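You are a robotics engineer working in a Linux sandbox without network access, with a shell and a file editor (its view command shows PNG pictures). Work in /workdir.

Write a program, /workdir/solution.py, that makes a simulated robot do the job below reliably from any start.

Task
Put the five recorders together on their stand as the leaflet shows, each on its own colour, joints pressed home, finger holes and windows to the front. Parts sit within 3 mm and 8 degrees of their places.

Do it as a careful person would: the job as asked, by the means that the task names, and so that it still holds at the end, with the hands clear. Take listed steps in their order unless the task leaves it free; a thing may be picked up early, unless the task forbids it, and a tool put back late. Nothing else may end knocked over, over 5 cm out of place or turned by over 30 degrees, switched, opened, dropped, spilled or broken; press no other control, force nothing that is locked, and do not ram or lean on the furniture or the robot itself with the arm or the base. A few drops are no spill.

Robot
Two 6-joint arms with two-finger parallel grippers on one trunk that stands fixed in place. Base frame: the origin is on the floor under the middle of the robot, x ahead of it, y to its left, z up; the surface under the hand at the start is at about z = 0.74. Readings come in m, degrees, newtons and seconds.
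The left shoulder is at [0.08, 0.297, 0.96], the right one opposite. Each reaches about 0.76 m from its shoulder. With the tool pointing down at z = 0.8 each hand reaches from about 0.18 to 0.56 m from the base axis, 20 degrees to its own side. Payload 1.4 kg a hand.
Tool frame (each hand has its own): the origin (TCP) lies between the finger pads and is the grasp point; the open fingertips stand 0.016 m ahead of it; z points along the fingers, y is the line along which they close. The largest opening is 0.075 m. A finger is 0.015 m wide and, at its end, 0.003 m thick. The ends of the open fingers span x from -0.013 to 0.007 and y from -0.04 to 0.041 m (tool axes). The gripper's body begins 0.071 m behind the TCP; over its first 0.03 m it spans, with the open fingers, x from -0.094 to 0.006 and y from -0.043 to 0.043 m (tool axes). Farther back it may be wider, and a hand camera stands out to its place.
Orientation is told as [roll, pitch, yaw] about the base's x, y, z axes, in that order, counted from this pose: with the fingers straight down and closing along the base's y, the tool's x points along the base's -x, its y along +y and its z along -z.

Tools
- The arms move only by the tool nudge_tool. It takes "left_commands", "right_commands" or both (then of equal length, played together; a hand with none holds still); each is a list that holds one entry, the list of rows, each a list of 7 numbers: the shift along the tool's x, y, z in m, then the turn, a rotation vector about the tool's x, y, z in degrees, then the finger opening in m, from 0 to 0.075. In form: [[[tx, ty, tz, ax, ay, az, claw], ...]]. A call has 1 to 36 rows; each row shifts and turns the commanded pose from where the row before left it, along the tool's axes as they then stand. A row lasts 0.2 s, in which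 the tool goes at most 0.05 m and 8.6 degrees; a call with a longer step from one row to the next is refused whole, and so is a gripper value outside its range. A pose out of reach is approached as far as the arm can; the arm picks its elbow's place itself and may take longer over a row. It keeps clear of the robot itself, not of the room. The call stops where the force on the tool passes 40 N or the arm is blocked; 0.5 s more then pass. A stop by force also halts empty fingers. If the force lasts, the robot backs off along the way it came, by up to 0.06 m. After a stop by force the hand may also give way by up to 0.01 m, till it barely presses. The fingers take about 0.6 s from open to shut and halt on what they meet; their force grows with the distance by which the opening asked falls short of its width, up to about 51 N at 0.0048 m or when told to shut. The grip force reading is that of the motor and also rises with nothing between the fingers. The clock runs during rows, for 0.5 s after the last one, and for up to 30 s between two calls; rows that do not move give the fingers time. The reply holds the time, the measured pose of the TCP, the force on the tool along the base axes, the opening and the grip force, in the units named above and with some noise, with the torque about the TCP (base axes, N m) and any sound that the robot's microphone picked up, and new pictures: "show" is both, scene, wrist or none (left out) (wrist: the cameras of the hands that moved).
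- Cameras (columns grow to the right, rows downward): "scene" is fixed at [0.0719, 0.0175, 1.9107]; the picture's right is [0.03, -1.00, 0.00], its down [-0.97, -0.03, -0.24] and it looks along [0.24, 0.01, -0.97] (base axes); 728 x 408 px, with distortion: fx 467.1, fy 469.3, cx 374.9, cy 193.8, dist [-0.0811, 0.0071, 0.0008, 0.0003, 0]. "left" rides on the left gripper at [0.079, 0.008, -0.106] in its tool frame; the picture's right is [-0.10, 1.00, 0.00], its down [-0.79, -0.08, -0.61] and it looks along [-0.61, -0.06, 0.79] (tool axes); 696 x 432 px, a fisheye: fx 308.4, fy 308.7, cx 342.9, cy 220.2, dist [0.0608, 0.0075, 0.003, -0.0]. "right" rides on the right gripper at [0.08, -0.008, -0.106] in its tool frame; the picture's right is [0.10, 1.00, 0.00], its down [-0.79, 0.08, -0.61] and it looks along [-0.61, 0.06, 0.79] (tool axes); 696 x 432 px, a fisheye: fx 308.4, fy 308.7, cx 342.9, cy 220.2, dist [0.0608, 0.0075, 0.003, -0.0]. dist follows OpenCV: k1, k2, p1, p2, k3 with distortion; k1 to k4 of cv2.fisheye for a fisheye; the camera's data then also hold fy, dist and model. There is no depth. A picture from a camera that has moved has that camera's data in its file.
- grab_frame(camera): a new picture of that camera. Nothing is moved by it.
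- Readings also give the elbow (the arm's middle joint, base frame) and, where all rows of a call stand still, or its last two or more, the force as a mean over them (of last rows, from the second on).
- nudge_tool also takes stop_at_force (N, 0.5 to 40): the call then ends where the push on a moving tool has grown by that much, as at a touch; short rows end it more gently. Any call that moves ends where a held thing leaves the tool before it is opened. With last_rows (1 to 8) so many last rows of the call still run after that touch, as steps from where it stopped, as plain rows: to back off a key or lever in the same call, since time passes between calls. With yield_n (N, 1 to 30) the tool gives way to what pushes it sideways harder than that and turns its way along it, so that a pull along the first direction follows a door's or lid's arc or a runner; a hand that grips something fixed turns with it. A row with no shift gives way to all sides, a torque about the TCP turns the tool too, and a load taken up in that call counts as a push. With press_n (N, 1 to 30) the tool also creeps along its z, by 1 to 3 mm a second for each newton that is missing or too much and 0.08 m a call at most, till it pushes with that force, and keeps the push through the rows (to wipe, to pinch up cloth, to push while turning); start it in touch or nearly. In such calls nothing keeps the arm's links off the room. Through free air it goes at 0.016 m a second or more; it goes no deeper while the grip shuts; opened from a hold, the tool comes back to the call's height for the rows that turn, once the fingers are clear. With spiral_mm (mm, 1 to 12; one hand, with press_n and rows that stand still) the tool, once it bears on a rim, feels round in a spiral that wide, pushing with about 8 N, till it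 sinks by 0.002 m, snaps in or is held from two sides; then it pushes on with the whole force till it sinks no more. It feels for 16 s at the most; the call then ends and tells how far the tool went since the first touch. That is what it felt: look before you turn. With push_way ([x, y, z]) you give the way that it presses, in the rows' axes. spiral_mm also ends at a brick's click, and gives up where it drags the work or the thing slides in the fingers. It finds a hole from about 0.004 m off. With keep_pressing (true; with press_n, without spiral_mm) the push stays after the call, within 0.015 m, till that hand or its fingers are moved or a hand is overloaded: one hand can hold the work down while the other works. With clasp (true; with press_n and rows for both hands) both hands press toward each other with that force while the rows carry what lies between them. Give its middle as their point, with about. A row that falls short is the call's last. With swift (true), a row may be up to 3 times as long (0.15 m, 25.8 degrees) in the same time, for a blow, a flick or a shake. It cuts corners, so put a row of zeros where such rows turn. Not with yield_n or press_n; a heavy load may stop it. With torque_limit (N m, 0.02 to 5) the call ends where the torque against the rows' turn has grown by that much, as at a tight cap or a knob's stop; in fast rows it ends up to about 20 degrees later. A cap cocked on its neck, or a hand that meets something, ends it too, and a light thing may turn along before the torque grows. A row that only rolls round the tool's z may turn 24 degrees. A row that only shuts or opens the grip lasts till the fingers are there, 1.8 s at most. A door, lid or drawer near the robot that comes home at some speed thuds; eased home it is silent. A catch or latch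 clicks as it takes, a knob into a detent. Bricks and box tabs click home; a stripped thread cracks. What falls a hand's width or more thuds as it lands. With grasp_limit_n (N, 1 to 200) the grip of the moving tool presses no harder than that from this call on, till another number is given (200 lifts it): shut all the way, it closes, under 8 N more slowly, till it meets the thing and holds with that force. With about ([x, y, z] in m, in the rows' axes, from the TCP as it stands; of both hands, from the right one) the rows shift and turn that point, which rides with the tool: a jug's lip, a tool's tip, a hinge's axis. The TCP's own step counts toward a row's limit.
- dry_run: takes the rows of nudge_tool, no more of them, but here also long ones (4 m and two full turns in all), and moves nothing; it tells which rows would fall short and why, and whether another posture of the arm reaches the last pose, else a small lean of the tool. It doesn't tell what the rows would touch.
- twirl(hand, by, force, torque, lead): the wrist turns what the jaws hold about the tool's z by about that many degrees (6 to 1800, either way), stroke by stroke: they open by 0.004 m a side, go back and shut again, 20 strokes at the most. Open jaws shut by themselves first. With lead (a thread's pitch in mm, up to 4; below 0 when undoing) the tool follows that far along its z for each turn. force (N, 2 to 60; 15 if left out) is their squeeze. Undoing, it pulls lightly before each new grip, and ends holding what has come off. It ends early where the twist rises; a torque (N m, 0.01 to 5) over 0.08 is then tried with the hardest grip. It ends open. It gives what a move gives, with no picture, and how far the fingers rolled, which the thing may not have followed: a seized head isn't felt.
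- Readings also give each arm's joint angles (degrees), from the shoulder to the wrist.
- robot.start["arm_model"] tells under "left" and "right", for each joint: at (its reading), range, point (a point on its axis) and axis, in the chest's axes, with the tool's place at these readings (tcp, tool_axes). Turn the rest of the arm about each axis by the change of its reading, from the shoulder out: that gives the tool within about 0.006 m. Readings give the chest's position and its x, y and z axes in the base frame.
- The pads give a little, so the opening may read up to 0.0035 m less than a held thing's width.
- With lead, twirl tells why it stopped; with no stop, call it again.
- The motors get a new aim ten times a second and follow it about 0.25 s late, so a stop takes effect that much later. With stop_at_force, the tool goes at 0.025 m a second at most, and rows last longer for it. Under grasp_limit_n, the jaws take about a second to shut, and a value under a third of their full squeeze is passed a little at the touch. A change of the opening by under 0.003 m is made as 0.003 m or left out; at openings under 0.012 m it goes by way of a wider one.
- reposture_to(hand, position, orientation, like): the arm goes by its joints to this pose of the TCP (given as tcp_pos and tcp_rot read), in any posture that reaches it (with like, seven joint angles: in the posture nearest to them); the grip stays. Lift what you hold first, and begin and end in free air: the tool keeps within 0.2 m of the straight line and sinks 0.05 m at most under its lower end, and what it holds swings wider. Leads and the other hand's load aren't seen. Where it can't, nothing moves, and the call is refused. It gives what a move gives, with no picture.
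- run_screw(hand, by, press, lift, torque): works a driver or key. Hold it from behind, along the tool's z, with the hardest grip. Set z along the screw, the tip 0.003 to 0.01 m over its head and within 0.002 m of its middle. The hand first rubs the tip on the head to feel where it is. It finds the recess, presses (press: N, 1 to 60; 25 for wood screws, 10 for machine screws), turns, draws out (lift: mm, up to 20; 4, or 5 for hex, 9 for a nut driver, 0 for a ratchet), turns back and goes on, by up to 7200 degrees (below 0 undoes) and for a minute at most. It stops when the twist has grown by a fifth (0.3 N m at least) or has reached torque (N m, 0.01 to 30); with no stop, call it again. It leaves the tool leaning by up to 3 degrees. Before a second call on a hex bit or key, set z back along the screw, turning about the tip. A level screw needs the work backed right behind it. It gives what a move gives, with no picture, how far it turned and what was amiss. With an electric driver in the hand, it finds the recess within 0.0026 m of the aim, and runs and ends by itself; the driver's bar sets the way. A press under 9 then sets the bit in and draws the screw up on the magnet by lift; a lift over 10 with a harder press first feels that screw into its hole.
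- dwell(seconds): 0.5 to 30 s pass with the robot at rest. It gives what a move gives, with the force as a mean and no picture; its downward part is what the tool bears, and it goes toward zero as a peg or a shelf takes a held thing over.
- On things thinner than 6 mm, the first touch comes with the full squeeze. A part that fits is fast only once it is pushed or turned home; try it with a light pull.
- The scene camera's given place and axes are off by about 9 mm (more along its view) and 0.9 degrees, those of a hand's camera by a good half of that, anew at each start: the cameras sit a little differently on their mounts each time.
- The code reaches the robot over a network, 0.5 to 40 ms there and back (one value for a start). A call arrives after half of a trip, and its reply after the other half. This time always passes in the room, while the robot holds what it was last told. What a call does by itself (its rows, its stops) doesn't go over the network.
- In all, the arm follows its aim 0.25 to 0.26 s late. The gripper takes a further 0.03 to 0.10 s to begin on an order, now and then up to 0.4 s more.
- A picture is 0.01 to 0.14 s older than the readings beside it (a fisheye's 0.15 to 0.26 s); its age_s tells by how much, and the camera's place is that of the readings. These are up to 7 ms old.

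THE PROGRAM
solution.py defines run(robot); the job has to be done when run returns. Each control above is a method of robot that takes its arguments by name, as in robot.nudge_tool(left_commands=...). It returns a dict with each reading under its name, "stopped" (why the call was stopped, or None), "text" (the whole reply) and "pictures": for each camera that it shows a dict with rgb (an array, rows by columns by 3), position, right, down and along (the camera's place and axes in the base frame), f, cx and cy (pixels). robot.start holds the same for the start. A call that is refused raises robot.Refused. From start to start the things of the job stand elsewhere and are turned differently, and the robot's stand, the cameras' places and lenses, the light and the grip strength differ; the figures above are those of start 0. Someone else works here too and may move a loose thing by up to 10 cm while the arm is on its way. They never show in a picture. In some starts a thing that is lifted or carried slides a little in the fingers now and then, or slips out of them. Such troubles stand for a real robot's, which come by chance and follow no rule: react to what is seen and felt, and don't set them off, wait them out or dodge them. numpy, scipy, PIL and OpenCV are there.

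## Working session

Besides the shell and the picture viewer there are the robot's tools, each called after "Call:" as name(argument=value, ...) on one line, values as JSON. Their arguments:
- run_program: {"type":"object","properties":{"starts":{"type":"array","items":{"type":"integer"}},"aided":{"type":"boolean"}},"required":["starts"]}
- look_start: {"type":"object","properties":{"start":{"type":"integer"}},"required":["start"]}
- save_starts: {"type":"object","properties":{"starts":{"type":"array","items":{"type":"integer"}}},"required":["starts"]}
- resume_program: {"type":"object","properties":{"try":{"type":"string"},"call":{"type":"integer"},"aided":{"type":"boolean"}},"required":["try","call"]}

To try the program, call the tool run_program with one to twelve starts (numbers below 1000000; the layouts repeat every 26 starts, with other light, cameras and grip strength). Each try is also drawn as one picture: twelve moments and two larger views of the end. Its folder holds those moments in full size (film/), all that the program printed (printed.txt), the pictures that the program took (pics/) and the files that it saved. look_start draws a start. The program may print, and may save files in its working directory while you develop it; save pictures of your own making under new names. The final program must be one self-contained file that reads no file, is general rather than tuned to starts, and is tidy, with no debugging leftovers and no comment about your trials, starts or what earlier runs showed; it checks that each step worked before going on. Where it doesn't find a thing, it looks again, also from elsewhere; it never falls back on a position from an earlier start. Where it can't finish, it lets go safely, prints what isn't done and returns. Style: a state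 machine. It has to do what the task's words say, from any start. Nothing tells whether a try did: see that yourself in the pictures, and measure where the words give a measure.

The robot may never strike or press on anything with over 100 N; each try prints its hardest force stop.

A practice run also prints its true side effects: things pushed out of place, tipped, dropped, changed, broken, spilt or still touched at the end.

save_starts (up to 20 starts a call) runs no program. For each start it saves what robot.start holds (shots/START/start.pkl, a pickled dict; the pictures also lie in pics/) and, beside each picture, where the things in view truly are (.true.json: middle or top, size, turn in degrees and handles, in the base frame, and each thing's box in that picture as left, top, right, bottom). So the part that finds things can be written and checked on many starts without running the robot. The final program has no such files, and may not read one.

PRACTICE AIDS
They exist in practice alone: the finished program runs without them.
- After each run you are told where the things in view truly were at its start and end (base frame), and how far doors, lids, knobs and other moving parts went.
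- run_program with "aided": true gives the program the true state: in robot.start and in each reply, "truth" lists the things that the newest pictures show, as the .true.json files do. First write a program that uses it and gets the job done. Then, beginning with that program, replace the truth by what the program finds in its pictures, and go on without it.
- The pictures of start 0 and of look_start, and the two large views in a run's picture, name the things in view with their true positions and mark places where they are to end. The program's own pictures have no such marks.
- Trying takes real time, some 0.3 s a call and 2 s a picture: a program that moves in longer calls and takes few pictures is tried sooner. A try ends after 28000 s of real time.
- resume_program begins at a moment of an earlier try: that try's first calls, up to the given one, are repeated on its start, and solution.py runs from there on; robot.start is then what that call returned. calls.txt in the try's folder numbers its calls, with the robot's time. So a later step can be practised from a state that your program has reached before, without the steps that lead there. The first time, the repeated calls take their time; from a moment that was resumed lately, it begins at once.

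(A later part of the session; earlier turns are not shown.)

```bash
cd /workdir; cat src/40_fitting.py src/45_search.py
```

```text
# ------------------------------------------------------------ colour and fit

# Tints as log(red / green), log(blue / green): at their dullest, at their fullest, and how far they scatter.
TINTS = {
    "red": (0.52, -0.1, 1.0, -0.1, 0.06), "cream": (0.06, -0.2, 0.16, -0.29, 0.045),
    "brown": (0.3, -0.19, 0.5, -0.32, 0.05), "blue": (0.04, 0.15, -0.26, 0.52, 0.06),
    "green": (-0.03, -0.29, -0.48, -0.42, 0.065), "ivory": (0.0, -0.1, 0.15, -0.18, 0.07),
    "wood": (0.22, -0.27, 0.28, -0.45, 0.06)}
TABLE_TINT = np.array([0.13, 0.0, -0.21])


def likeness(colours, tint):
    """How well colours suit a tint, from 0 to 1."""
    logs = np.log(colours + np.float32(6))
    u, v = logs[..., 0] - logs[..., 1] - tint[..., 0], logs[..., 2] - logs[..., 1] - tint[..., 1]
    du, dv = tint[..., 2] - tint[..., 0], tint[..., 3] - tint[..., 1]
    share = np.clip((u * du + v * dv) / (du * du + dv * dv), 0, 1)
    return np.exp(-0.5 * ((u - share * du) ** 2 + (v - share * dv) ** 2) / tint[..., 4] ** 2)


def balance_colours(arm, views):
    """Takes the cast out of an arm's camera, with the table as its measure."""
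    spots = np.stack(np.meshgrid(np.arange(0.2, 0.7, 0.02), np.arange(-0.5, 0.5, 0.02), TABLE), -1).reshape(-1, 3)
    logs = np.log(6.0 + np.vstack([sample(view.rgb, view.pixels(spots))[view.sees(spots)]
                                   for view in views if view.arm is arm]))
    arm.gains = np.exp(TABLE_TINT - np.median(logs - logs[:, 1:2], axis=0)).astype(np.float32)


def in_sight(view, points, others):
    """Which points neither the robot nor one of the other parts hides."""
    clear = view.sees(points)
    if others:
        poses = np.array([other.pose_in(view) for other in others])
        length, radius = np.array([(other.shape.length, other.shape.radius) for other in others]).T
        ray, foot, axis = unit(points - view.eye), poses[:, :3, 3] - view.eye, poses[:, :3, 2]
        slant, ahead, rise = ray @ axis.T, ray @ foot.T, (foot * axis).sum(1)
        height = np.clip((slant * ahead - rise) / (1.0001 - slant ** 2), radius / 2, length - radius / 2)
        depth = ahead + height * slant
        aside = (foot ** 2).sum(1) + 2 * height * rise + height ** 2 - depth ** 2
        nearer = (depth > 0) & (depth < np.linalg.norm(points - view.eye, axis=-1, keepdims=True) - 0.025)
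        clear &= ~(nearer & (aside < radius ** 2)).any(-1)
    return clear


EDGE_STEPS = np.arange(-20, 21)
EDGE_FILTER = np.float32((lambda d: d * np.exp(-d * d / 4.5) / 2.17)(EDGE_STEPS - EDGE_STEPS[4:-4, None]))


def trace(view, points, normals, tints, reach):
    """Edges across an outline: how far out each lies from its point, and how well it suits the part."""
    step = np.maximum(0.5 * np.linalg.norm(points - view.eye, axis=1, keepdims=True) / view.lens[0], reach / 15)
    middles = view.pixels(points)[:, None]
    across = view.pixels(points + step * normals)[:, None] - middles
    lines, aside = middles + EDGE_STEPS[:, None] * across, 1.3 * unit(across[..., ::-1] * [1, -1])
    colours = view.colours(np.array([lines - aside, lines, lines + aside])).mean(0)
    change = EDGE_FILTER @ colours / (colours.mean((1, 2), keepdims=True) + 25)
    strength = np.sqrt(change.mean(-1) ** 2 + 5 * change.var(-1)) + 1e-6
    before, here, after = strength[:, :-2], strength[:, 1:-1], strength[:, 2:]
    peaks = (here > before) & (here >= after)
    shifts = np.where(peaks, (after - before) / np.where(peaks, 2 * (2 * here - before - after), 1), 0)
    like = likeness(colours, tints[:, None])
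    inside, outside = like[:, 1:-9], like[:, 9:-1]
    merit = peaks * here ** 3 / (here ** 2 + 0.035 ** 2) / cv2.dilate(here, np.ones((1, 13)))
    return (EDGE_STEPS[5:-5] + shifts) * step, merit * (0.15 + 0.85 * inside) * (1 - 0.6 * outside)


def fit(slacks, views, others=(), reach=0.004):
    """Lays the outlines of parts on the edges in the views; returns how well each is borne out.

    slacks gives each part's freedom: some axes, and the spread of its shift and turn in them.
    """
    parts = list(slacks)
    first = [part.place for part in parts]
    firmness = np.concatenate([slacks[part][1] for part in parts] + [[0.0005] * 3 * len(views)]) ** -2.0
    values, support = np.zeros(len(firmness)), np.zeros(len(parts))
    for blur in reach * 0.4 ** np.arange(int(np.log(0.0005 / reach) / np.log(0.4)) + 1):
        lines = []
        for (i, part), (j, view) in itertools.product(enumerate(parts), enumerate(views)):
            pose = part.pose_in(view)
            points, normals, paints = part.shape.outline(carry(inverse(pose), view.eye))
            quarters = 4 * i + (points[:, 2] / part.shape.length * 3.99).astype(int)
            points, normals = carry(pose, points), normals @ pose[:3, :3].T
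            seen = in_sight(view, points + 0.001 * normals, [other for other in others if str(other) != str(part)])
            for other in others:
                if other.colour == part.colour and other.kind != part.kind:
                    seen &= ~other.shape.holds(carry(inverse(other.pose_in(view)), points))
            if seen.sum() < 6:
                continue
            points, normals = points[seen], normals[seen]
            tints = np.array([TINTS[name] for name in (part.colour, "ivory", "wood")])[paints[seen]]
            axes = pose @ inverse(part.place) @ slacks[part][0]
            rates = np.zeros((len(points), len(values)))
            rates[:, 6 * i:][:, :3] = normals @ axes[:3, :3]
            rates[:, 6 * i:][:, 3:6] = np.cross(points - axes[:3, 3], normals) @ axes[:3, :3]
            offsets, merits = trace(view, points, normals, tints, 2 * blur)
            offsets += (rates @ values)[:, None]
            rates[:, 6 * len(parts) + 3 * j:][:, :3] = normals
            grain = np.linalg.norm(points - view.eye, axis=1) / view.lens[0]
            lines.append((rates, offsets, merits, grain, quarters[seen]))
        if not lines:
            break
        rates, offsets, merits, grain, quarters = map(np.concatenate, zip(*lines))
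        for share in np.geomspace(1, 0.35, 6):
            width = np.hypot(0.7 * blur * share, 0.5 * grain)
            pulls = merits * np.exp(-0.5 * ((offsets - (rates @ values)[:, None]) / width[:, None]) ** 2)
            total = pulls.sum(1)
            weighted = rates.T / (total + 0.15) / (2 * width) ** 2
            values = np.linalg.solve(weighted * total @ rates + np.diag(firmness), weighted @ (pulls * offsets).sum(1))
        for i, part in enumerate(parts):
            part.place = slacks[part][0] @ twist(values[6 * i:][:6]) @ inverse(slacks[part][0]) @ first[i]
        sought, met = (np.bincount(quarters, share / grain, 4 * len(parts)).reshape(-1, 4)
                       for share in (1, total / (total + 0.15)))
        support = sought.sum(1) / ((sought * (sought + 10000) / (met + 3500)).sum(1) + 10000)
    return support


SPINS = np.arange(-180, 180) * DEG


def mark_darkness(part, view, others):
    """For each mark and each turn of the part: darkness found and expected, noise, and how square the view is."""
    pose, shape = part.pose_in(view), part.shape
    ahead, aside = (unit(carry(inverse(pose), view.eye) * [1, 1, 0]) @ turn(2, SPINS)).T[:2]
    grain = np.linalg.norm(carry(pose, shape.length / 2 * Z) - view.eye) / view.lens[0]
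    depth, shadow = RECESS if part.kind == "head" else (0, 0)
    for height, angle, tall, wide in shape.marks:
        out, beyond, half = turn(2, SPINS + angle)[..., 0], tall + 2.2 * grain, wide / shape.radius_at(height) / DEG
        heights = height + np.reshape([-0.3 * tall, 0.3 * tall, -beyond - shadow, beyond], (4, 1, 1))
        points = carry(pose, (shape.radius_at(heights) + 0.0003 - depth) * out + heights * Z)
        normals = unit(np.cross(np.cross(Z, out) @ pose[:3, :3].T, points[3] - points[2]))
        facing = (normals * unit(view.eye - points[0])).sum(1)
        clear = (facing > 0.1) & in_sight(view, points[0] + 0.002 * normals, others)
        light = (view.colours(view.pixels(points)) - view.black * view.arm.gains).max(-1)
        plain = np.maximum(light[2:].min(0), 3)
        darkness = np.clip((light[2:].min(0) - light[:2].mean(0)) / plain, -0.3, 1)
        found = gaussian_filter1d(darkness * clear, 0.6 * half, mode="wrap")
        area = tall * wide * np.maximum(facing, 0) / grain ** 2
        plainly = np.clip(facing / 0.2 - 1.6, 0, 1) * minimum_filter1d(clear, int(2 * half), mode="wrap")
        noise, square = 2.5 / plain, np.abs(ahead)
        if part.kind == "head":                                   # a window is told by its nearer rim, which shows sharply
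            slope = gaussian_filter1d(darkness, 1.5, order=1, mode="wrap") * clear
            rim = np.where(aside > 0, -np.roll(slope, -round(half)), np.roll(slope, round(half)))
            found, noise, square = np.minimum(6 * rim, 1.5 * found), noise / 2, square ** 0.5
        yield found, 0.75 * plainly * area / (area + 2), 0.04 + noise, square


def face(part, views, others):
    """Turns a part's axes so that x points where its holes or window are; tells whether they were seen squarely."""
    marks = []
    for view in views if len(part.shape.marks) else ():
        twin = replace(part)
        if fit({twin: (twin.place, [0.001] * 3 + [0.004] * 2 + [0.0001])}, [view], others, 0.002)[0] > 0.3:
            places = twin.place @ frame(np.outer(np.linspace(-0.02, 0.02, 5), Z) * part.shape.length)
            marks += max((list(mark_darkness(replace(twin, place=place), view, others)) for place in places),
                         key=lambda marks: sum(found * expected / (noise + 0.1) for found, expected, noise, _ in marks).max())
    if not marks:
        return False
    found, expected, noise, square = np.moveaxis(marks, 1, 0)
    evidence = ((np.clip(found, 0, 1.3 * expected) - expected / 2) * expected / (noise ** 2 + expected ** 2 / 50)).sum(0)
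    against = np.minimum(maximum_filter1d(evidence, 25, mode="wrap"), 0)
    part.faced &= bool(part.kind == "head" or against[len(SPINS) // 2] > -12)
    odds = evidence + part.doubt + np.log1p(300 * part.faced * np.exp(-0.5 * (SPINS / (12 * DEG)) ** 2))
    belief, best = np.exp(odds - odds.max()), odds.argmax()
    near = np.abs(wrap(SPINS - SPINS[best])) < 12 * DEG
    seen = bool(evidence[best] > 7 and belief[near].sum() > 0.95 * belief.sum())
    squarely = seen and bool((square * (np.minimum(found, expected) > 0.15))[:, best].max() > 0.65)
    if seen:
        darkness = (expected * (0.02 + square ** 4) / noise ** 2)[:, best] @ found * near
        belief = np.maximum(darkness - 0.85 * darkness.max(), 0)
    spin = np.angle(belief @ np.exp(1j * SPINS))
    if squarely or not part.faced or seen and abs(spin) > 10 * DEG:
        part.place = part.place @ frame(rotation=turn(2, spin))
        part.faced, part.sure = seen, squarely
        part.doubt = np.roll(part.doubt + against, -round(spin / DEG)) * (not seen)
    return squarely


# -------------------------------------------------------------------- search

CELL, LAYER = 0.005, 0.018
LAYERS = TABLE + 0.012 + LAYER * np.arange(8)
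TABLE_CORNERS = np.array([[0.13, -0.69], [0.88, 0.69]])


def colour_maps(view):
    """For each pixel, how much it looks like a part of each colour."""
    colours = cv2.GaussianBlur(view.rgb * view.arm.gains, (0, 0), 1.0)
    maps = {colour: likeness(colours, np.float32(TINTS[colour])) for colour in COLOURS}
    # The table is cream too, so cream counts only beside a crisp edge between cream and cream.
    light = np.log(colours.mean(-1) + 25)
    edges = np.hypot(cv2.Sobel(light, -1, 1, 0), cv2.Sobel(light, -1, 0, 1)) / 8
    edges = np.clip((edges - cv2.blur(edges, (11, 11)) - 0.003) / 0.008, 0, 1)
    edges = cv2.blur(edges * cv2.erode(maps["cream"], np.ones((7, 7))), (3, 3))
    disc = cv2.getStructuringElement(cv2.MORPH_ELLIPSE, (21, 21))
    maps["cream"] = cv2.morphologyEx(maps["cream"], cv2.MORPH_CLOSE, disc) * np.minimum(1.5 * cv2.dilate(edges, disc), 1)
    return np.dstack(list(maps.values()))


class Votes:
    """How strongly some views speak for each colour, on a grid in the space over the table."""

    def __init__(self, views, corners=TABLE_CORNERS):
        axes = [np.arange(low, high, CELL) for low, high in np.transpose(corners)]
        self.grid = np.stack(np.meshgrid(*axes, LAYERS, indexing="ij"), -1).astype(np.float32)
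        self.votes = np.zeros(self.grid.shape[:3] + (len(COLOURS),), np.float32)
        total = np.full(self.grid.shape[:3] + (1,), 1.5, np.float32)
        for view in views:
            pixels = view.pixels(self.grid)
            seen = view.sees(self.grid, pixels)
            weight = 1 / (0.05 + ((self.grid[seen] - view.eye) ** 2).sum(-1, keepdims=True))
            self.votes[seen] += weight * sample(colour_maps(view), pixels[seen])
            total[seen] += weight
        self.votes /= total
        self.open = np.ones(self.grid.shape[:3], bool)

    def at(self, colour, points, anywhere=True):
        cells = np.rint((points - self.grid[0, 0, 0]) / [CELL, CELL, LAYER]).astype(int)
        cells = np.moveaxis(np.clip(cells, 0, np.array(self.grid.shape[:3]) - 1), -1, 0)
        return self.votes[(*cells, COLOURS.index(colour))] * (anywhere | self.open[tuple(cells)])

    def strike(self, solid, margin):
        """Rules out the room that something known fills."""
        near = solid.near(self.grid, margin)
        self.open[near] &= solid.distance(self.grid[near]) > margin

    def guesses(self, part, count):
        """The likeliest poses of a part, standing and lying."""
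        length, own = part.shape.length, self.votes[..., COLOURS.index(part.colour)]
        contrast = (cv2.blur(own, (3, 3)) - cv2.blur(own, (17, 17))) * self.open
        along = np.linspace(-0.38, 0.38, 7)[:, None] * length * Z
        about = turn(2, np.arange(12) * np.pi / 6)[..., 0] * ([[0.03], [0.05]] * 6)
        core = np.vstack([along + 0.007 * side for side in (X, Y, -X, -Y)])
        beside = np.vstack([along + 0.032 * X, along - 0.032 * X, np.outer([-1, 1] * 3, Z) * (length / 2 + 0.008)])
        lying = turn(2, np.arange(18) * np.pi / 18) @ turn(0, np.pi / 2)
        for layer, height, axes, around in [(2, TABLE + length / 2 + 0.004, np.eye(3)[None], about),
                                            (0, TABLE + part.shape.radius, lying, beside),
                                            (2, TABLE + part.shape.radius + 0.022, lying, beside)]:
            cells = np.argsort(-contrast[..., layer], axis=None)[:1200]
            middles = self.grid[..., 0, :].reshape(-1, 3)[cells] * [1, 1, 0] + height * Z
            poses = frame(middles[:, None], axes).reshape(-1, 4, 4)
            inside = np.sqrt(self.at(part.colour, carry(poses, core), False)).mean(1) ** 2
            scores = inside - 0.8 * self.at(part.colour, carry(poses, around)).mean(1)
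            for rank in range(count):
                best = scores.argmax()
                yield scores[best] / (1 + rank), poses[best] @ frame(-length / 2 * Z)
                scores[np.linalg.norm(poses[:, :3, 3] - poses[best, :3, 3], axis=1) < 0.022] = -1

    def stand(self):
        """The likeliest pose of the stand: x points to its front."""
        middles = self.grid[..., 0, :].reshape(-1, 1, 3)
        found = []
        for axes in turn(2, np.pi + np.arange(-12, 13, 3) * DEG):
            scores = sum(self.at(colour, middles + (seat + 0.013 * np.array([X, Y, -X, -Y])) @ axes.T).sum(1)
                         for colour, seat in zip(COLOURS, SEATS))
            found.append((scores.max(), frame([*middles[scores.argmax(), 0, :2], TABLE + STAND_SIZE[2]], axes)))
        return max(found, key=lambda each: each[0])[1]
```

```bash
cd /workdir; cat src/50_scene.py src/55_room.py
```

```text
# --------------------------------------------------------------------- scene

SEEN = 0.42                                                       # support from which a fit is believed
GLIMPSED = 0.27                                                   # support that will do where a part is expected


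def loose(part, shift, rise, tilt):
    """The freedom, for fit(), of a part that rests somewhere. Only a head's outline tells its spin."""
    spin = 15 * shift if part.kind == "head" else 0.0001
    if part.upright:
        return frame(part.point(0)), [shift, shift, rise, tilt, tilt, spin]
    across = unit(np.cross(part.pose[:3, 2], Z))
    axes = np.column_stack([across, np.cross(part.pose[:3, 2], across), part.pose[:3, 2]])
    return frame(part.point(0.5), axes), [shift, rise, shift, tilt, 20 * shift, spin]


def gripped(part, shift):
    """The freedom, for fit(), of a part between the fingers."""
    axis = part.place[:3, 2]
    across = unit(np.cross(Y, axis))
    return (frame(rotation=np.column_stack([across, np.cross(axis, across), axis])),
            np.multiply([1, 0.5, 1, 15 if part.kind == "foot" else 8, 25, 15 if part.kind == "head" else 0.01], shift))


class Scene:
    """What is known of the things on the table."""

    def __init__(self):
        shapes = {(kind, small): Shape(kind, small) for kind in KINDS for small in (False, True)}
        self.parts = {(colour, kind): Part(colour, kind, shapes[kind, colour in SMALL], faced=kind in ("seat", "head"))
                      for kind in ("seat", "body", "head", "foot") for colour in COLOURS}
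        self.fixtures = {"table": Solid(frame((0.5, 0, TABLE - 0.1)), (1, 2, 0.1)),
                         "plate": Solid(frame((0, 0, 0.8225)), (0.15, 0.515, 0.0325)),
                         "trunk": Solid(frame((-0.08, 0, 1.3)), 0.5 * Z, 0.05)}
        self.table_spots = np.zeros((0, 3))

    def of_kind(self, kind):
        return [self.parts[colour, kind] for colour in COLOURS]

    @property
    def pieces(self):
        return [part for part in self.parts.values() if part.kind != "seat"]

    @property
    def known(self):
        return [part for part in self.parts.values() if part.place is not None]

    def besides(self, part):
        return [other for other in self.known if other is not part]

    def mate(self, part):
        """What a part belongs on."""
        return self.parts[part.colour, KINDS[KINDS.index(part.kind) - 1]]

    def stack(self, part):
        """A part and those joined to it below."""
        return [part] + (self.stack(self.mate(part)) if part.joined else [])

    def off_nest(self, part):
        """From where a part's lower end belongs to where it is."""
        mate = self.mate(part)
        return part.point(0) - carry(mate.pose, mate.shape.nest * Z)

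    def seated(self, part):
        """Whether a part is on the one below it, and that on its peg; a head needn't be all the way down."""
        if part.kind == "seat":
            return True
        if part.place is None or part.pose[2, 2] < 0.99 or not self.seated(self.mate(part)):
            return False
        aside = np.linalg.norm((part.point(0) - self.parts[part.colour, "seat"].point(0))[:2])
        return aside < 0.011 and -0.007 < self.off_nest(part)[2] < (0.016 if part.kind == "head" else 0.007)

    def due(self, part):
        """Whether something is amiss with a part that can be put right now."""
        covered = any(self.mate(other) is part and self.seated(other) for other in self.pieces)
        return self.fault(part) and not covered and self.seated(part if part.joined else self.mate(part))

    def turns(self, part):
        """By how much a part and each of those joined to it are turned from the front."""
        front = yaw(self.parts[part.colour, "seat"].pose)
        return np.unwrap([wrap(yaw(each.pose) - front) for each in self.stack(part)])

    def off_front(self, part):
        return (self.turns(part).min() + self.turns(part).max()) / 2

    def fault(self, part):
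        """What is still amiss with a part, or None. A recorder is trued up finely once it is whole."""
        if not self.seated(part):
            return "is not in its place"
        if not part.joined and part.kind != "foot":
            return "is not pressed home"
        askew = np.abs(self.turns(part)).max() > (4 if part.kind == "head" else 10) * DEG
        if not part.faced or askew and abs(self.off_front(part)) > 1.5 * DEG:
            return "does not face the front"
        return None

    def due_pose(self, part):
        """Where a part belongs: in line with the one below, and once joined to that, facing front with it."""
        mate = self.mate(part)
        if part.joined:
            return about(part.point(0), -self.off_front(part)) @ part.pose
        if not self.seated(mate):
            return self.due_pose(mate) @ frame(mate.shape.nest * Z)
        facing = yaw(self.parts[part.colour, "seat"].pose) + self.off_front(mate)
        return frame(carry(mate.pose, mate.shape.nest * Z), turn(2, facing))

    def shown(self, part, view):
        """The share of a part that nothing hides in a view."""
        probes = carry(part.pose_in(view), np.outer(np.arange(0.1, 1, 0.2), Z) * part.shape.length)
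        clear = in_sight(view, probes, self.besides(part))
        rays = probes + np.geomspace(0.06, 0.9, 12)[:, None, None] * (view.eye - probes)
        for solid in self.fixtures.values():
            clear &= (solid.distance(rays) > 0).all(0)
        return clear.mean()

    def nearest(self, part, views, count=7):
        """The closest views of a part."""
        views = sorted(views, key=lambda view: np.linalg.norm(view.eye - part.point(0.5)))
        return tuple(itertools.islice((view for view in views if self.shown(part, view) > 0.5), count))

    def let_go(self, part):
        """Notes that a part, with those joined to it, rests where it is."""
        for each in reversed(self.stack(part)):
            each.place, each.holder = each.pose, None
            if self.seated(each):
                settling = self.off_nest(each) * [1, 1, each.joined or each.kind != "head"]
                each.place = frame(each.point(0) - settling, turn(2, yaw(each.pose)))

    def sight(self, part, views):
        """Brings a resting part's pose up to date; tells whether the views show it about there."""
        for shift in (0.002, 0.007):
            trial = replace(part)
            if fit({trial: loose(trial, shift, shift / 2, 3 * shift)}, views, self.known, 2 * shift)[0] > SEEN:
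                for below in self.stack(part)[1:]:
                    below.place = about(below.point(0), yaw(trial.pose) - yaw(part.pose)) @ below.place
                part.place = trial.place
                return True
        return False

    def face_stack(self, part, views):
        """Finds where a part and those joined to it face; tells whether that was seen squarely."""
        stack = self.stack(part)
        before = [each.place for each in stack]
        spins = {each: yaw(inverse(place) @ each.place)
                 for each, place in zip(stack, before) if face(each, views, self.besides(each))}
        for each, place in zip(stack, before):
            if part.joined and each not in spins:
                each.place, each.faced = place @ frame(rotation=turn(2, np.mean([*spins.values()] or 0))), True
        return bool(spins)

    def gauge(self, part, views, mate=None):
        """Measures how a part lies in the fingers, and with that where its mate stands."""
        parts = [part] + [mate] * bool(mate)
        before = [each.place for each in parts]
        square = twist([0, 0, 0, *np.cross(Y, part.place[:3, 2]) * part.place[1, 2]])
        results = []
        for shift, motion in [(0.002, frame()), (0.006, frame()), (0.006, square)]:
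            for each, place in zip(parts, before):
                each.place = motion @ place if each is part else place
            slacks = {each: gripped(each, shift) if each is part else loose(each, 0.002, 0.001, 0.01) for each in parts}
            results.append((fit(slacks, views, self.known, 2 * shift).min(), [each.place for each in parts]))
            if results[-1][0] > SEEN + 0.1:
                break
        support, places = max(results, key=lambda result: result[0])
        for each, place in zip(parts, places if support > GLIMPSED else before):
            each.place = place
        if support <= GLIMPSED:
            raise Hitch("it isn't seen in the fingers as it should be")
        for each in parts:
            self.face_stack(each, views)

    def gone(self, views):
        """The loose parts that these views should show and don't."""
        for part in self.known:
            if not part.holder and not self.seated(part):
                clear = [view for view in views
                         if np.linalg.norm(view.eye - part.point(0.5)) < 0.38 and self.shown(part, view) == 1]
                trial = replace(part)
                if clear and fit({trial: loose(trial, 0.002, 0.001, 0.01)}, clear, self.known)[0] < GLIMPSED:
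                    yield part

    def find_leaflet(self, points):
        """The leaflet is the plane on the table that bears most of the matched spots."""
        points = points[Solid(frame((0.72, 0, 0.93)), (0.28, 0.6, 0.17)).near(points, 0)]
        if len(points) < 30:
            raise Hitch("no leaflet is seen")
        terms = np.column_stack([points[:, 1:], np.ones(len(points))])
        picks = DICE.integers(len(points), size=(300, 3))
        near = np.abs(points[:, 0] - (np.linalg.pinv(terms[picks]) @ points[picks, :1])[..., 0] @ terms.T) < 0.003
        near = near[near.sum(1).argmax()]
        back = unit(np.r_[1, -np.linalg.lstsq(terms[near], points[near, 0], rcond=None)[0][:2]])
        axes = np.column_stack([back, unit(np.cross(Z, back)), np.cross(back, unit(np.cross(Z, back)))])
        low, high = (points[near] @ axes).min(0) - [0, 0.008, 0.04], (points[near] @ axes).max(0) + [0.12, 0.008, 0.01]
        self.fixtures["leaflet"] = Solid(frame(axes @ (low + high) / 2, axes), (high - low) / 2)

    def find_stand(self, votes, views):
        stand, seats = votes.stand(), self.of_kind("seat")
        for seat, spot in zip(seats, SEATS):
            seat.place = stand @ frame(spot)
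        support = np.array([fit({seat: loose(seat, 0.01, 0.01, 0.001)}, self.nearest(seat, views), reach=0.012)[0]
                            for seat in seats])
        if np.median(support) < 0.3:
            raise Hitch("the stand is not seen")
        spots = np.array([seat.point(0) for seat in seats])
        row = np.median([unit(b - a) for a, b in itertools.combinations(spots, 2)], axis=0)
        axes = turn(2, np.arctan2(-row[0], row[1]))
        stand = frame(np.median(spots - SEATS @ axes.T, axis=0), axes)
        for seat, spot in zip(seats, SEATS):
            seat.place = stand @ frame(spot)
        self.fixtures["stand"] = Solid(stand @ frame(-STAND_SIZE / 2 * Z), STAND_SIZE / 2)

    def find_supports(self):
        """The drying board's pegs are where bodies stand raised; there is table as far as things are on it."""
        for body in self.of_kind("body"):
            if body in self.known and body.upright and abs(body.point(0)[2] - TABLE - BOARD_SIZE[2]) < 0.008:
                self.fixtures[f"peg of the {body}"] = Solid(frame(body.point(0) + BOARD_PEG / 2 * Z), BOARD_PEG / 2 * Z, 0.005)
        pegs = [solid.pose[:2, 3] for name, solid in self.fixtures.items() if name.startswith("peg")]
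        if pegs:
            (x, y), (first, second), angle = cv2.minAreaRect(np.float32(pegs))
            axes = turn(2, (angle + 90 * (first < second)) * DEG)
            self.fixtures["board"] = Solid(frame((x, y, TABLE + BOARD_SIZE[2] / 2), axes), BOARD_SIZE / 2)
        things = np.vstack([self.table_spots] + [part.point(0.5) for part in self.known])
        axes = [np.arange(low, high, 0.015) for low, high in zip(things.min(0)[:2], things.max(0)[:2])]
        self.table_spots = np.stack(np.meshgrid(*axes, TABLE), -1).reshape(-1, 3)

    def find(self, parts, votes, views):
        """Looks for parts wherever their colours show."""
        for part in parts:
            part.place = None
        for name in ("stand", "leaflet"):
            votes.strike(self.fixtures[name], 0.007)
        for part in self.known:
            votes.strike(part.solid, 0.004)
        for effort, part in itertools.product((3, 36), parts):
            if part.place is not None:
                continue
            guesses = [pose for _, pose in sorted(votes.guesses(part, 5), key=lambda guess: -guess[0])[:8]]
            for pose in (guesses[:1] + guesses[:3]) * 7:
                middle = frame(carry(pose, part.shape.length / 2 * Z))
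                guesses.append(middle @ twist(DICE.normal(0, [0.012, 0.012, 0, 0, 0, 0.15])) @ inverse(middle) @ pose)
            best = (SEEN + 0.15 / effort, None)
            for guess in guesses[:effort]:
                best = max(best, *self.try_out(part, guess, views), key=lambda result: result[0])
                if best[0] > SEEN + 0.06:
                    break
            part.place = best[1]
            if part.place is not None:
                votes.strike(part.solid, 0.004)

    def retrieve(self, part, haunts, middle, views):
        """Seeks a missing part at some likely poses, then round a spot on the table; tells whether it is found."""
        for part.place in haunts:
            if self.sight(part, views):
                break
        else:
            part.faced, part.joined, part.doubt = part.kind == "head", False, 0.0
            self.find([part], Votes(views, np.clip(middle[:2] + [[-0.24], [0.24]], *TABLE_CORNERS)), views)
            if part.place is None:
                return False
        self.face_stack(part, views)
        self.find_supports()
        return True

    def try_out(self, part, guess, views):
        """Fits from a guessed pose, both ways round if it is a lying one: their support and pose."""
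        flipped = guess @ frame(part.shape.length * Z, turn(1, np.pi))
        for start in [guess] if guess[2, 2] > 0.9 else [guess, flipped]:
            trial = replace(part, place=start)
            near = self.nearest(trial, views)
            support = fit({trial: loose(trial, 0.01, 0.007, 0.05)}, near, self.known, 0.014)[0]
            apart = all(other.solid.distance(trial.point(0.5)) > 0.003 for other in self.known if other.kind != "seat")
            yield support * (apart and len(near) > 1), trial.place

    def slope(self):
        """The motion that lays the plane on which the parts rest onto the table's."""
        floors = {"seat": STAND_SIZE[2], "body": BOARD_SIZE[2]}
        terms = np.array([[*part.point(0.5)[:2], 1] for part in self.known])
        heights = np.array([(part.point(0)[2] if part.upright else part.point(0.4)[2] - part.shape.radius)
                            - floors.get(part.kind, 0) - TABLE for part in self.known])
        weights = np.ones(len(terms))
        for _ in range(20):
            plane = np.linalg.lstsq(terms * weights[:, None], heights * weights, rcond=None)[0]
            weights = 1 / np.hypot(terms @ plane - heights, 0.001)
        return frame((TABLE - plane[2]) * Z) @ twist([0, 0, 0, -plane[1], plane[0], 0]) @ frame(-TABLE * Z)


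# ---------------------------------------------------------------- free space

AMPLE = 0.035                                                     # gaps beyond this are not measured
BERTH = 0.022                                                     # gap kept on the way
WARINESS = 0.02                                                   # more gap, kept from the other arm
COARSE = (ARM_GROUPS > 1) | (np.arange(len(ARM_GROUPS)) % 5 == 0)  # enough balls for a rough look


class Room:
    """The free space round one arm, with what it holds and with the other arm if that is given."""

    def __init__(self, scene, arm, rival=None, without=(), to_come=(), wariness=WARINESS):
        self.arm, self.scene = arm, scene
        self.solids = [*scene.fixtures.values(), *to_come] + [
            part.solid for part in scene.known if part.holder is not arm and part not in without]
        self.load, self.radii = np.zeros((0, 3)), ARM_RADII
        for part in scene.known:
            if part.holder is arm and part not in without:
                heights = np.linspace(0.008, part.shape.length - 0.008, 9)
                self.load = carry(part.place, np.outer(heights, Z))
                self.radii = np.r_[ARM_RADII, part.shape.radius_at(heights) + 0.002]
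        self.rival = rival and np.column_stack([rival.balls(rival.angles, rival.width), ARM_RADII])[COARSE]
        self.wariness = wariness
        self.column = Solid(frame(arm.shoulder - 0.04 * Z), 0.08 * Z, 0.05)

    def balls(self, angles, opening):
        return np.concatenate([self.arm.balls(angles, opening), carry(self.arm.pose(angles), self.load)], -2)

    def gaps(self, balls):
        """The free gap round each ball, for each of several postures."""
        gaps = np.full(balls.shape[:2], AMPLE)
        radii, low, high = np.broadcast_to(self.radii, gaps.shape), balls.min((0, 1)), balls.max((0, 1))
        reach = AMPLE + self.radii.max()
        for solid in self.solids:
            if solid.near(np.clip(solid.pose[:3, 3], low, high), reach):
                near = solid.near(balls, reach)
                gaps[near] = np.minimum(gaps[near], solid.distance(balls[near]) - radii[near])
        if self.rival is not None:
            to_rival = (cdist(self.rival[:, :3], balls.reshape(-1, 3)) - self.rival[:, 3:]).min(0)
            gaps = np.minimum(gaps, to_rival.reshape(gaps.shape) - radii - self.wariness)
        outer = np.r_[np.flatnonzero(COARSE & np.isin(ARM_GROUPS, (0, 1, 4))), len(ARM_RADII):gaps.shape[1]]
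        to_arm = np.linalg.norm(balls[:, outer, None] - balls[:, None, np.flatnonzero(ARM_GROUPS == 7)], axis=-1)
        to_self = np.minimum(to_arm.min(-1) - ARM_RADII[-1], self.column.distance(balls[:, outer]))
        gaps[:, outer] = np.minimum(gaps[:, outer], to_self - self.radii[outer])
        return gaps

    def cost(self, angles, opening, least, plenty):
        """What speaks against each of these postures, given the least and an ample gap for each ball."""
        cost = self.arm.strain(angles)
        able = np.isfinite(cost)
        if able.any():
            balls = self.balls(angles[able], np.broadcast_to(opening, able.shape)[able, None, None])
            cost[able] += shortfall(self.gaps(balls), least, plenty).max(-1)
        return cost

    def route(self, goal, opening):
        """Joint angles by way of which the arm gets to a posture, or None."""
        ends = np.array([self.arm.angles, goal])
        end_balls = self.balls(ends, opening)
        end_gaps = self.gaps(end_balls)

        def travel(a, b):
            return (np.abs(a - b) * [0.55, 0.55, 0.45, 0.25, 0.2, 0.1]).sum(-1)

        def clear(postures, berth):
            balls = self.balls(postures, opening)
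            eased = end_gaps[:, None] - 0.002 + 10 * berth * np.linalg.norm(balls - end_balls[:, None], axis=-1)
            return (self.gaps(balls) >= np.minimum(eased.min(0), berth)).all()

        def free(a, b, berth):
            way = np.linspace(a, b, int(travel(a, b) / 0.02) + 3)
            return outreach(way).min() > 0.04 and clear(way[::-5], berth) and clear(way, berth)

        def branches(node, berth):
            lifts = DICE.normal([0, 0, 1], [0.4, 0.4, 0], (8, 3)) * DICE.uniform(0, 0.45, (8, 1)) ** 2
            backs = DICE.normal([0, 0, -0.02, 0, 0, 0], [0, 0, 0.03, 0.12, 0.12, 0.12], (8, 6))
            swings = DICE.normal([0, -0.3, 0, 0, 0, 0], [0.3, 0.25, 0.35, 0.35, 0.3, 0.3], (8, 6))
            vias = DICE.permutation([*self.arm.solve(frame(lifts) @ self.arm.pose(node) @ twist(backs)), *node + swings])
            vias = vias[(joint_margin(vias - self.arm.offset) > 4 * DEG) & (vias[:, 2] > 20 * DEG)]
            return [via for via in vias[:4] if free(node, via, berth)]

        # Two trees of paths, one from each end, grow till they meet; the gap kept shrinks if that takes long.
        if free(*ends, BERTH):
            return [goal]
        trees = [[[end]] for end in ends]
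        for side, berth in zip(itertools.cycle((0, 1)), BERTH * np.minimum(np.linspace(1.25, 0.4, 240), 1)):
            path = trees[side][int(len(trees[side]) * DICE.random() ** 2)]
            for via in branches(path[-1], berth):
                trees[side].append(path + [via])
                rest = min(trees[1 - side], key=lambda other: travel(via, other[-1]) + 0.4 * other[-1][1])
                if free(via, rest[-1], berth):
                    way, route = (path + [via] + rest[::-1])[::1 - 2 * side], []
                    while len(way) > 1:
                        way = way[next(i for i in range(len(way) - 1, 0, -1) if i == 1 or free(way[0], way[i], berth)):]
                        route.append(way[0])
                    return route
        return None

    def vantages(self, points, distance, appeal, others):
        """Postures from which the camera sees these points, best first; appeal rates the ways from them to the eye."""
        arm, middle, count = self.arm, points.mean(0), 9000
        ways = (turn(2, DICE.uniform(-np.pi, np.pi, count)) @ turn(1, -DICE.uniform(0, 1.2, count) ** 2))[..., 0]
        ranges = distance * np.exp(DICE.uniform(-0.1, 0.7, count))
        across = unit(np.cross(ways, DICE.normal([0, 0, -0.8], 1, (count, 3))))
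        aside = twist(DICE.uniform([0, 0, 0, -0.45, -0.5, 0], [0, 0, 0, -0.15, 0.5, 0], (count, 6)))
        cameras = frame(middle + ways * ranges[:, None], np.stack([across, np.cross(across, ways), -ways], -1)) @ aside
        angles = arm.solve(cameras @ inverse(arm.mount))
        cost = 2 * np.log(ranges / distance) - appeal(ways) + 0.05 * np.abs(angles - arm.angles).sum(1)
        cost += 2 * np.maximum(-arm.sign * angles[:, 0] - 30 * DEG, 0)
        best = np.argsort(cost + arm.strain(angles))[:400]
        angles, cameras = angles[best], cameras[best]
        cost = cost[best] + self.cost(angles, AJAR, BERTH, AMPLE)
        column, row = np.moveaxis(fisheye(carry(inverse(cameras), points), arm.lens) - arm.lens[2:4], -1, 0)
        seen = (np.abs(row) < 200) & (np.hypot(row, column) < 300) & (row < 1.1 * np.abs(column) - 75)
        rays = cameras[:, None, :3, 3] - points
        beads = [(*part.point(share), part.solid.radius) for part in others for share in np.arange(0.1, 1, 0.2)]
        for *spot, radius in [*self.rival, *beads]:
            share = np.clip(((spot - points) * rays).sum(-1) / (rays ** 2).sum(-1), 0, 1)
            seen &= np.linalg.norm(points + share[..., None] * rays - spot, axis=-1) > radius + 0.004
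        for solid in self.scene.fixtures.values():
            seen &= (solid.distance(points + np.geomspace(0.06, 0.9, 8)[:, None, None, None] * rays) > 0).all(0)
        cost += 5 * (1 - seen.mean(1))
        return [(cost[i], arm, angles[i]) for i in np.argsort(cost)[:4] if np.isfinite(cost[i])]
```

```bash
cd /workdir; cat src/60_plan.py src/70_pilot.py
```

```text
# ------------------------------------------------------------------ planning

TURNS = np.arange(36) * 10 * DEG
LEANS = np.r_[-140:-70:10, -70:-45:5, -45:30:15, 30:80:5, 80:141:10] * DEG
GRIP_SHARES = {"foot": (0.85,), "body": (0.52, 0.66, 0.8), "head": (0.27, 0.38, 0.55, 0.72)}
STOPOVER = {"foot": 0.0, "body": 0.6, "head": np.inf}             # cost of letting go of a part on its mate
STANDOFF = 0.055                                                  # from where the hand looks before it takes hold
HEADROOM = 0.02                                                   # over the height at which a part comes free
PRESS = 30.0                                                      # N that a posture must be able to give
AWKWARD = 1.15                                                    # cost from which a lying part is hard to take
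LEAST_GAP = np.select([ARM_RADII < 0.0035, ARM_GROUPS < 2, ARM_GROUPS < 5], [0.0, 0.002, 0.003], 0.008)


@dataclass(eq=False)
class Station:
    """Where a part can be set down."""
    pose: np.ndarray
    cost: float = 0.0                 # of using it as a stop on the way
    depth: float = 0.0                # how far the part sinks onto a peg or into a joint
    mate: Part = None


@dataclass(eq=False)
class Move:
    """One spell in one hand."""
    part: Part
    arm: Arm
    grasp: np.ndarray                 # the tool's pose in the part's axes
    opening: float
    source: Station
    target: Station
    last: bool                        # whether it leaves the part in its place, facing front
    cost: float                       # of this and all later moves of the part


def grasps_of(part, shares, leans, skews, shorts):
    """Tool poses in a part's axes: so far up it, leaning along it, askew to it and short of its axis."""
    share, lean, skew, short = np.array(list(itertools.product(shares, leans, skews, shorts))).T
    tools = frame(np.outer(share * part.shape.length, Z), turn(0, skew) @ hand_axes(0.0, lean)) @ frame(np.outer(-short, Z))
    bulk = HAND[HAND_SIDE == 0]
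    return tools[(part.solid.distance(carry(part.pose @ tools, bulk[:, :3])) - bulk[:, 3]).min(1) > 0.004]


class Planner:
    """Finds the cheapest chain of grasps that brings a part to its place."""

    def __init__(self, scene, arms, part, shunned=(), to_come=()):
        self.scene, self.arms, self.part, self.shunned = scene, arms, part, shunned
        self.rooms = [Room(scene, arm, without=[part]) for arm in arms]
        self.later_rooms = [Room(scene, arm, without=[part], to_come=to_come) for arm in arms]
        mate = scene.mate(part)
        stopover = 0.0 if part.joined else STOPOVER[part.kind]
        self.goal = Station(scene.due_pose(part), stopover, mate.shape.length - mate.shape.nest, mate)
        peg = scene.fixtures.get(f"peg of the {part}")
        on_peg = peg is not None and peg.distance(part.point(0)) < 0.005
        self.source = Station(part.pose, depth=self.goal.depth if scene.seated(part) else BOARD_PEG * on_peg)
        short = 0.0 if part.upright else max(0.0185 - part.point(0.6)[2] + part.bottom, 0.0)
        self.use(grasps_of(part, GRIP_SHARES[part.kind], LEANS, [0.0], [short]))

    def use(self, tools):
        """Takes these grasps, each in all turns round the part, as those to choose from."""
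        self.grasps = frame(rotation=turn(2, TURNS)) @ tools[:, None]
        self.heights, self.leans = tools[:, 2, 3], np.arctan2(-tools[:, 2, 0], -tools[:, 2, 2])
        self.skews, self.shorts = np.abs(tools[:, 2, 1]), np.linalg.norm(tools[:, :2, 3], axis=1)
        self.openings = 2 * self.part.shape.radius + np.minimum(0.024 - 2 * self.shorts, 0.018) + 0.035 * self.skews

    def costs(self, station, rooms):
        """What speaks against each grasp, for each arm, with the part at a station."""
        tools, costs = station.pose @ self.grasps, []
        for room in rooms:
            cost = np.where((tools[..., 2, 2] < 0.2) & (np.abs(tools[..., 2, 1]) < 0.7), 0.0, np.inf)
            for poses, least in [(tools, LEAST_GAP), (tools @ frame(-STANDOFF / 2 * Z), LEAST_GAP),
                                 (tools @ frame(-STANDOFF * Z), LEAST_GAP + 0.004),
                                 (frame((station.depth + HEADROOM) * Z) @ tools, LEAST_GAP + 0.002)]:
                able = np.nonzero(np.isfinite(cost))
                more = room.cost(room.arm.solve(poses[able]), self.openings[able[0]], least, least + 0.014)
                cost[able] = np.maximum(cost[able], more)
            able = np.nonzero(np.isfinite(cost))
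            if station.mate and not self.part.joined and len(able[0]):
                cost[able] += self.joining_cost(room.arm, station, tools[able], self.leans[able[0]])
            for arm, tool in self.shunned:
                unlike = (((tools - tool) * [1, 1, 1, 12]) ** 2).sum((-1, -2))
                cost += 0.7 * np.exp(-unlike / 0.3) * (arm is room.arm)
            costs.append(cost)
        return np.array(costs) + self.wobble(station)[:, None]

    def wobble(self, station):
        """A cost for grasps that hold the part unsteadily or show little of it to the camera."""
        cost = 1.5 * self.skews + 100 * np.maximum(self.shorts - 0.005, 0)
        if station.pose[2, 2] < 0.9:
            return 0.5 * cost + 0.3 * np.abs(self.heights / self.part.shape.length - 0.45)
        cost += 0.4 * (self.leans < 0) + 0.3 * (self.leans < 20 * DEG) + np.where(self.skews > 0.2, 9, 0)
        if self.part.kind == "head":
            to_ring = 0.7 * self.part.shape.length - self.heights
            on_ring = to_ring * (np.sin(self.leans) - 0.9 * np.cos(self.leans)) < 0.019
            cost += (on_ring & (self.leans > 0) | (to_ring < 0.01)) * (0.8 if station.mate else 0.1)
        return cost

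    def joining_cost(self, arm, station, tools, leans):
        """A cost for postures in which the part's lower end is hard to see, to steer or to press."""
        angles = arm.solve(tools)
        rates = arm.rates(angles, np.broadcast_to(station.pose[:3, 3], (len(angles), 3)))
        cost = shortfall(np.linalg.svd(rates[..., [1, 3, 4]])[1][:, -1], 0.025, 0.1)
        beyond = carry(inverse(tools @ arm.mount), station.pose[:3, 3] - 0.02 * Z)
        cost += 0.6 * (np.abs(fisheye(beyond, arm.lens)[:, 1] - 100) > 92)
        if self.part.kind != "foot":
            cost += shortfall(joint_margin(arm.aim_to_push(angles, -PRESS * Z)), 2 * DEG, 8 * DEG)
            cost += 0.5 * np.sin(leans) ** 4
        return cost

    def table_stations(self):
        """Free places on the table on which the part can stand, and those on which it can lie."""
        part, spots = self.part, self.scene.table_spots
        solids = [solid for solid in self.rooms[0].solids if solid is not self.scene.fixtures["table"]]
        clear = np.min([solid.distance(spots + z * Z) for solid in solids for z in (0.012, 0.06)], axis=0)
        handy = np.min([np.abs(np.linalg.norm((spots - arm.shoulder)[:, :2], axis=1) - 0.38) for arm in self.arms], 0)
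        merit = np.minimum(clear, 0.11) - 0.2 * handy - 0.06 * np.linalg.norm(spots - part.point(0.5), axis=1)
        merit[clear < 0.04] = -np.inf
        standing, lying = [], []
        while np.isfinite(merit.max()) and len(standing) < 9:
            best = merit.argmax()
            cost = 1.5 * (part.kind == "body") + shortfall(clear[best], 0.03, 0.07)
            standing.append(Station(frame(spots[best]), cost + 0.1))
            if abs(part.pose[2, 2]) < 0.4 and clear[best] > part.shape.length / 2 + 0.015 and len(lying) < 24:
                level = turn(0, np.pi / 2) @ turn(2, np.arctan2(part.pose[2, 0], part.pose[2, 1]))
                middles = frame(spots[best] + part.shape.radius * Z, turn(2, AROUND[::6]) @ level)
                lying += [Station(pose, 0.3) for pose in middles @ frame(-part.shape.length / 2 * Z)]
            merit[np.linalg.norm(spots - spots[best], axis=1) < 0.09] = -np.inf
        return standing, lying

    def add_makeshift_grasps(self):
        """Adds the best of the shallow and skewed grasps that will do to bring a lying part nearer."""
        usual, leans = self.grasps[:, 0], np.r_[35:66:5, 115:146:5] * DEG
        self.use(grasps_of(self.part, (0.13, 0.3, 0.5, 0.72, 0.8), np.r_[leans, -leans],
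                           np.arange(-45, 46, 15) * DEG, (0.002, 0.006, 0.01)))
        ranks = np.argsort(self.costs(self.source, self.rooms).min((0, 2)))
        self.use(np.concatenate([usual, self.grasps[ranks[:12], 0]]))

    def taking(self):
        """What speaks against each grasp as the first one."""
        if self.part.holder:
            self.use(np.concatenate([self.grasps[:, 0], inverse(self.part.place)[None]]))
            cost = np.full((len(self.arms),) + self.grasps.shape[:2], np.inf)
            cost[self.arms.index(self.part.holder), -1, 0] = 0
            return cost
        if not self.part.upright and self.costs(self.source, self.rooms).min() > AWKWARD:
            self.add_makeshift_grasps()
        return self.costs(self.source, self.rooms)

    def plan(self, to_table=False):
        """The first move of the cheapest chain, or None."""
        taking = self.taking()
        costs = {self.goal: self.costs(self.goal, self.later_rooms)}
        if self.part.upright and not self.part.holder and not self.scene.seated(self.part):
            costs[self.source] = self.costs(self.source, self.later_rooms)
        move = self.search(taking, costs, to_table)
        if np.isfinite(taking.min()) and not self.part.joined:
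            for stations, enough in zip(self.table_stations(), (2.2, 6.0)):
                if move.cost > enough:
                    costs.update({station: self.costs(station, self.later_rooms) for station in stations})
                    move = self.search(taking, costs, to_table)
        return move if np.isfinite(move.cost) else None

    def plan_to_let_go(self):
        """A move that only brings the held part down on the table, as nearly flat or upright as may be."""
        part, arm, opening = self.part, self.part.holder, self.openings[0]
        spots = np.array([station.pose[:3, 3] for station in self.table_stations()[0]])
        axes = hand_axes(*DICE.uniform([-2, 0, -2], [2, 1.5, 2], (500, 3)).T) @ part.place[:3, :3]
        lows = (part.shape.rings @ axes[:, 2].T).min((0, 1))
        poses = frame(spots[:, None] - np.c_[axes[:, :2, 2] * part.shape.length / 2, lows], axes).reshape(-1, 4, 4)
        cost = 10 * np.abs(np.sin(2 * np.arccos(poses[:, 2, 2]))) + 10 * (poses[:, 2, 2] < -0.5)
        for back in (0, STANDOFF):
            angles = arm.solve(poses @ inverse(part.place) @ frame(-back * Z))
            cost += self.rooms[self.arms.index(arm)].cost(angles, opening, LEAST_GAP, AMPLE)
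        return Move(part, arm, inverse(part.place), opening, self.source, Station(poses[cost.argmin()]), False, np.inf)

    def search(self, taking, costs, to_table):
        """Works back from the goal to what it costs to finish from each grasp; picks the first move by that."""
        stops = [(replace(station, pose=station.pose @ frame(rotation=turn(2, angle))), np.roll(cost, -step, -1))
                 for station, cost in costs.items() if np.isfinite(cost.min() + station.cost)
                 for step, angle in enumerate(TURNS if station.pose[2, 2] > 0.9 else [0.0])]
        finish, options = costs[self.goal], []
        for _ in range(3):
            options = [(stop, cost + stop.cost + 1 + (cost + finish).min()) for stop, cost in stops]
            finish = np.min([finish] + [cost for _, cost in options], axis=0)
        options = [(stop, taking + cost + (np.inf if to_table and stop.mate else 0))
                   for stop, cost in options + [(self.goal, costs[self.goal])]]
        target, cost = min(options, key=lambda option: option[1].min())
        side, row, step = np.unravel_index(cost.argmin(), cost.shape)
        return Move(self.part, self.arms[side], self.grasps[row, step], self.openings[row], self.source, target,
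                    target is self.goal, cost.min())


# ------------------------------------------------------------ getting around

PARK = (0.25, 0.56, 1.06, 30, 35, 0)


class Pilot:
    """Takes the arms from place to place, clear of everything known."""

    def __init__(self, rig, scene):
        self.rig, self.scene = rig, scene
        self.unknown = []                                         # room in which a missing part may be
        self.last = None                                          # the arm that moved last

    def room(self, arm, wariness=WARINESS):
        return Room(self.scene, arm, self.rig.other(arm), to_come=self.unknown, wariness=wariness)

    def go(self, arm, angles, opening):
        """Tells whether the arm has got to these joint angles."""
        for wariness in WARINESS * np.arange(1, 4):
            route = joint_margin(angles - arm.offset) > 2 * DEG and self.room(arm, wariness).route(angles, max(opening, arm.width))
            if not route:
                break
            arm.opening, self.last = opening, arm
            with suppress(Baulk):
                self.rig.glide({arm: route})
                return True
        return False

    def park(self, *arms):
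        for arm in sorted(arms, key=lambda arm: arm is not self.last):
            if np.abs(arm.angles - arm.posture(*PARK)).max() > 3 * DEG and not self.go(arm, arm.posture(*PARK), AJAR):
                raise Hitch(f"the {arm.side} arm has no free way back")

    def reach(self, arm, tool, opening):
        """Brings a hand to a pose, with the other one out of the way."""
        self.park(self.rig.other(arm))
        if not self.go(arm, arm.solve(tool), opening):
            raise Hitch("there is no free way there")

    def post(self, arms, points, distance, appeal, parts):
        """Brings the camera of one of these arms to where it sees some points of some parts; returns that arm."""
        others = [other for other in self.scene.known if other not in parts]
        found = [each for arm in arms for each in self.room(arm, 1.5 * WARINESS).vantages(np.array(points), distance, appeal, others)]
        for _, arm, angles in sorted(found, key=lambda each: each[0]):
            if self.go(arm, angles, AJAR):
                return arm
        raise Hitch("there is no place to look from")

    def confront(self, arms, parts):
        """Posts a camera in front of the holes or windows of some parts."""
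        points = [carry(part.pose, [part.shape.radius, 0, height + 0.005 * side])
                  for part in parts for height in part.shape.marks[[0, len(part.shape.marks) // 2], 0] for side in (-1, 1)]
        return self.post(arms, points, 0.16, lambda ways: 5 * ways @ parts[0].pose[:3, 0], parts)

    def look_round(self, middle):
        """Views of a stretch of the table from three sides."""
        points, views = middle + 0.03 * Z + 0.1 * turn(2, AROUND[::6])[..., 0], []

        def appeal(ways):
            return 2 * ways[:, 2] - sum(3 * np.maximum(ways @ unit(view.eye - middle), 0) ** 6 for view in views)

        for _ in range(3):
            arm = self.post(self.rig.arms, points, 0.3, appeal, [])
            views += self.rig.look(arm)
            self.park(arm)
        return views
```

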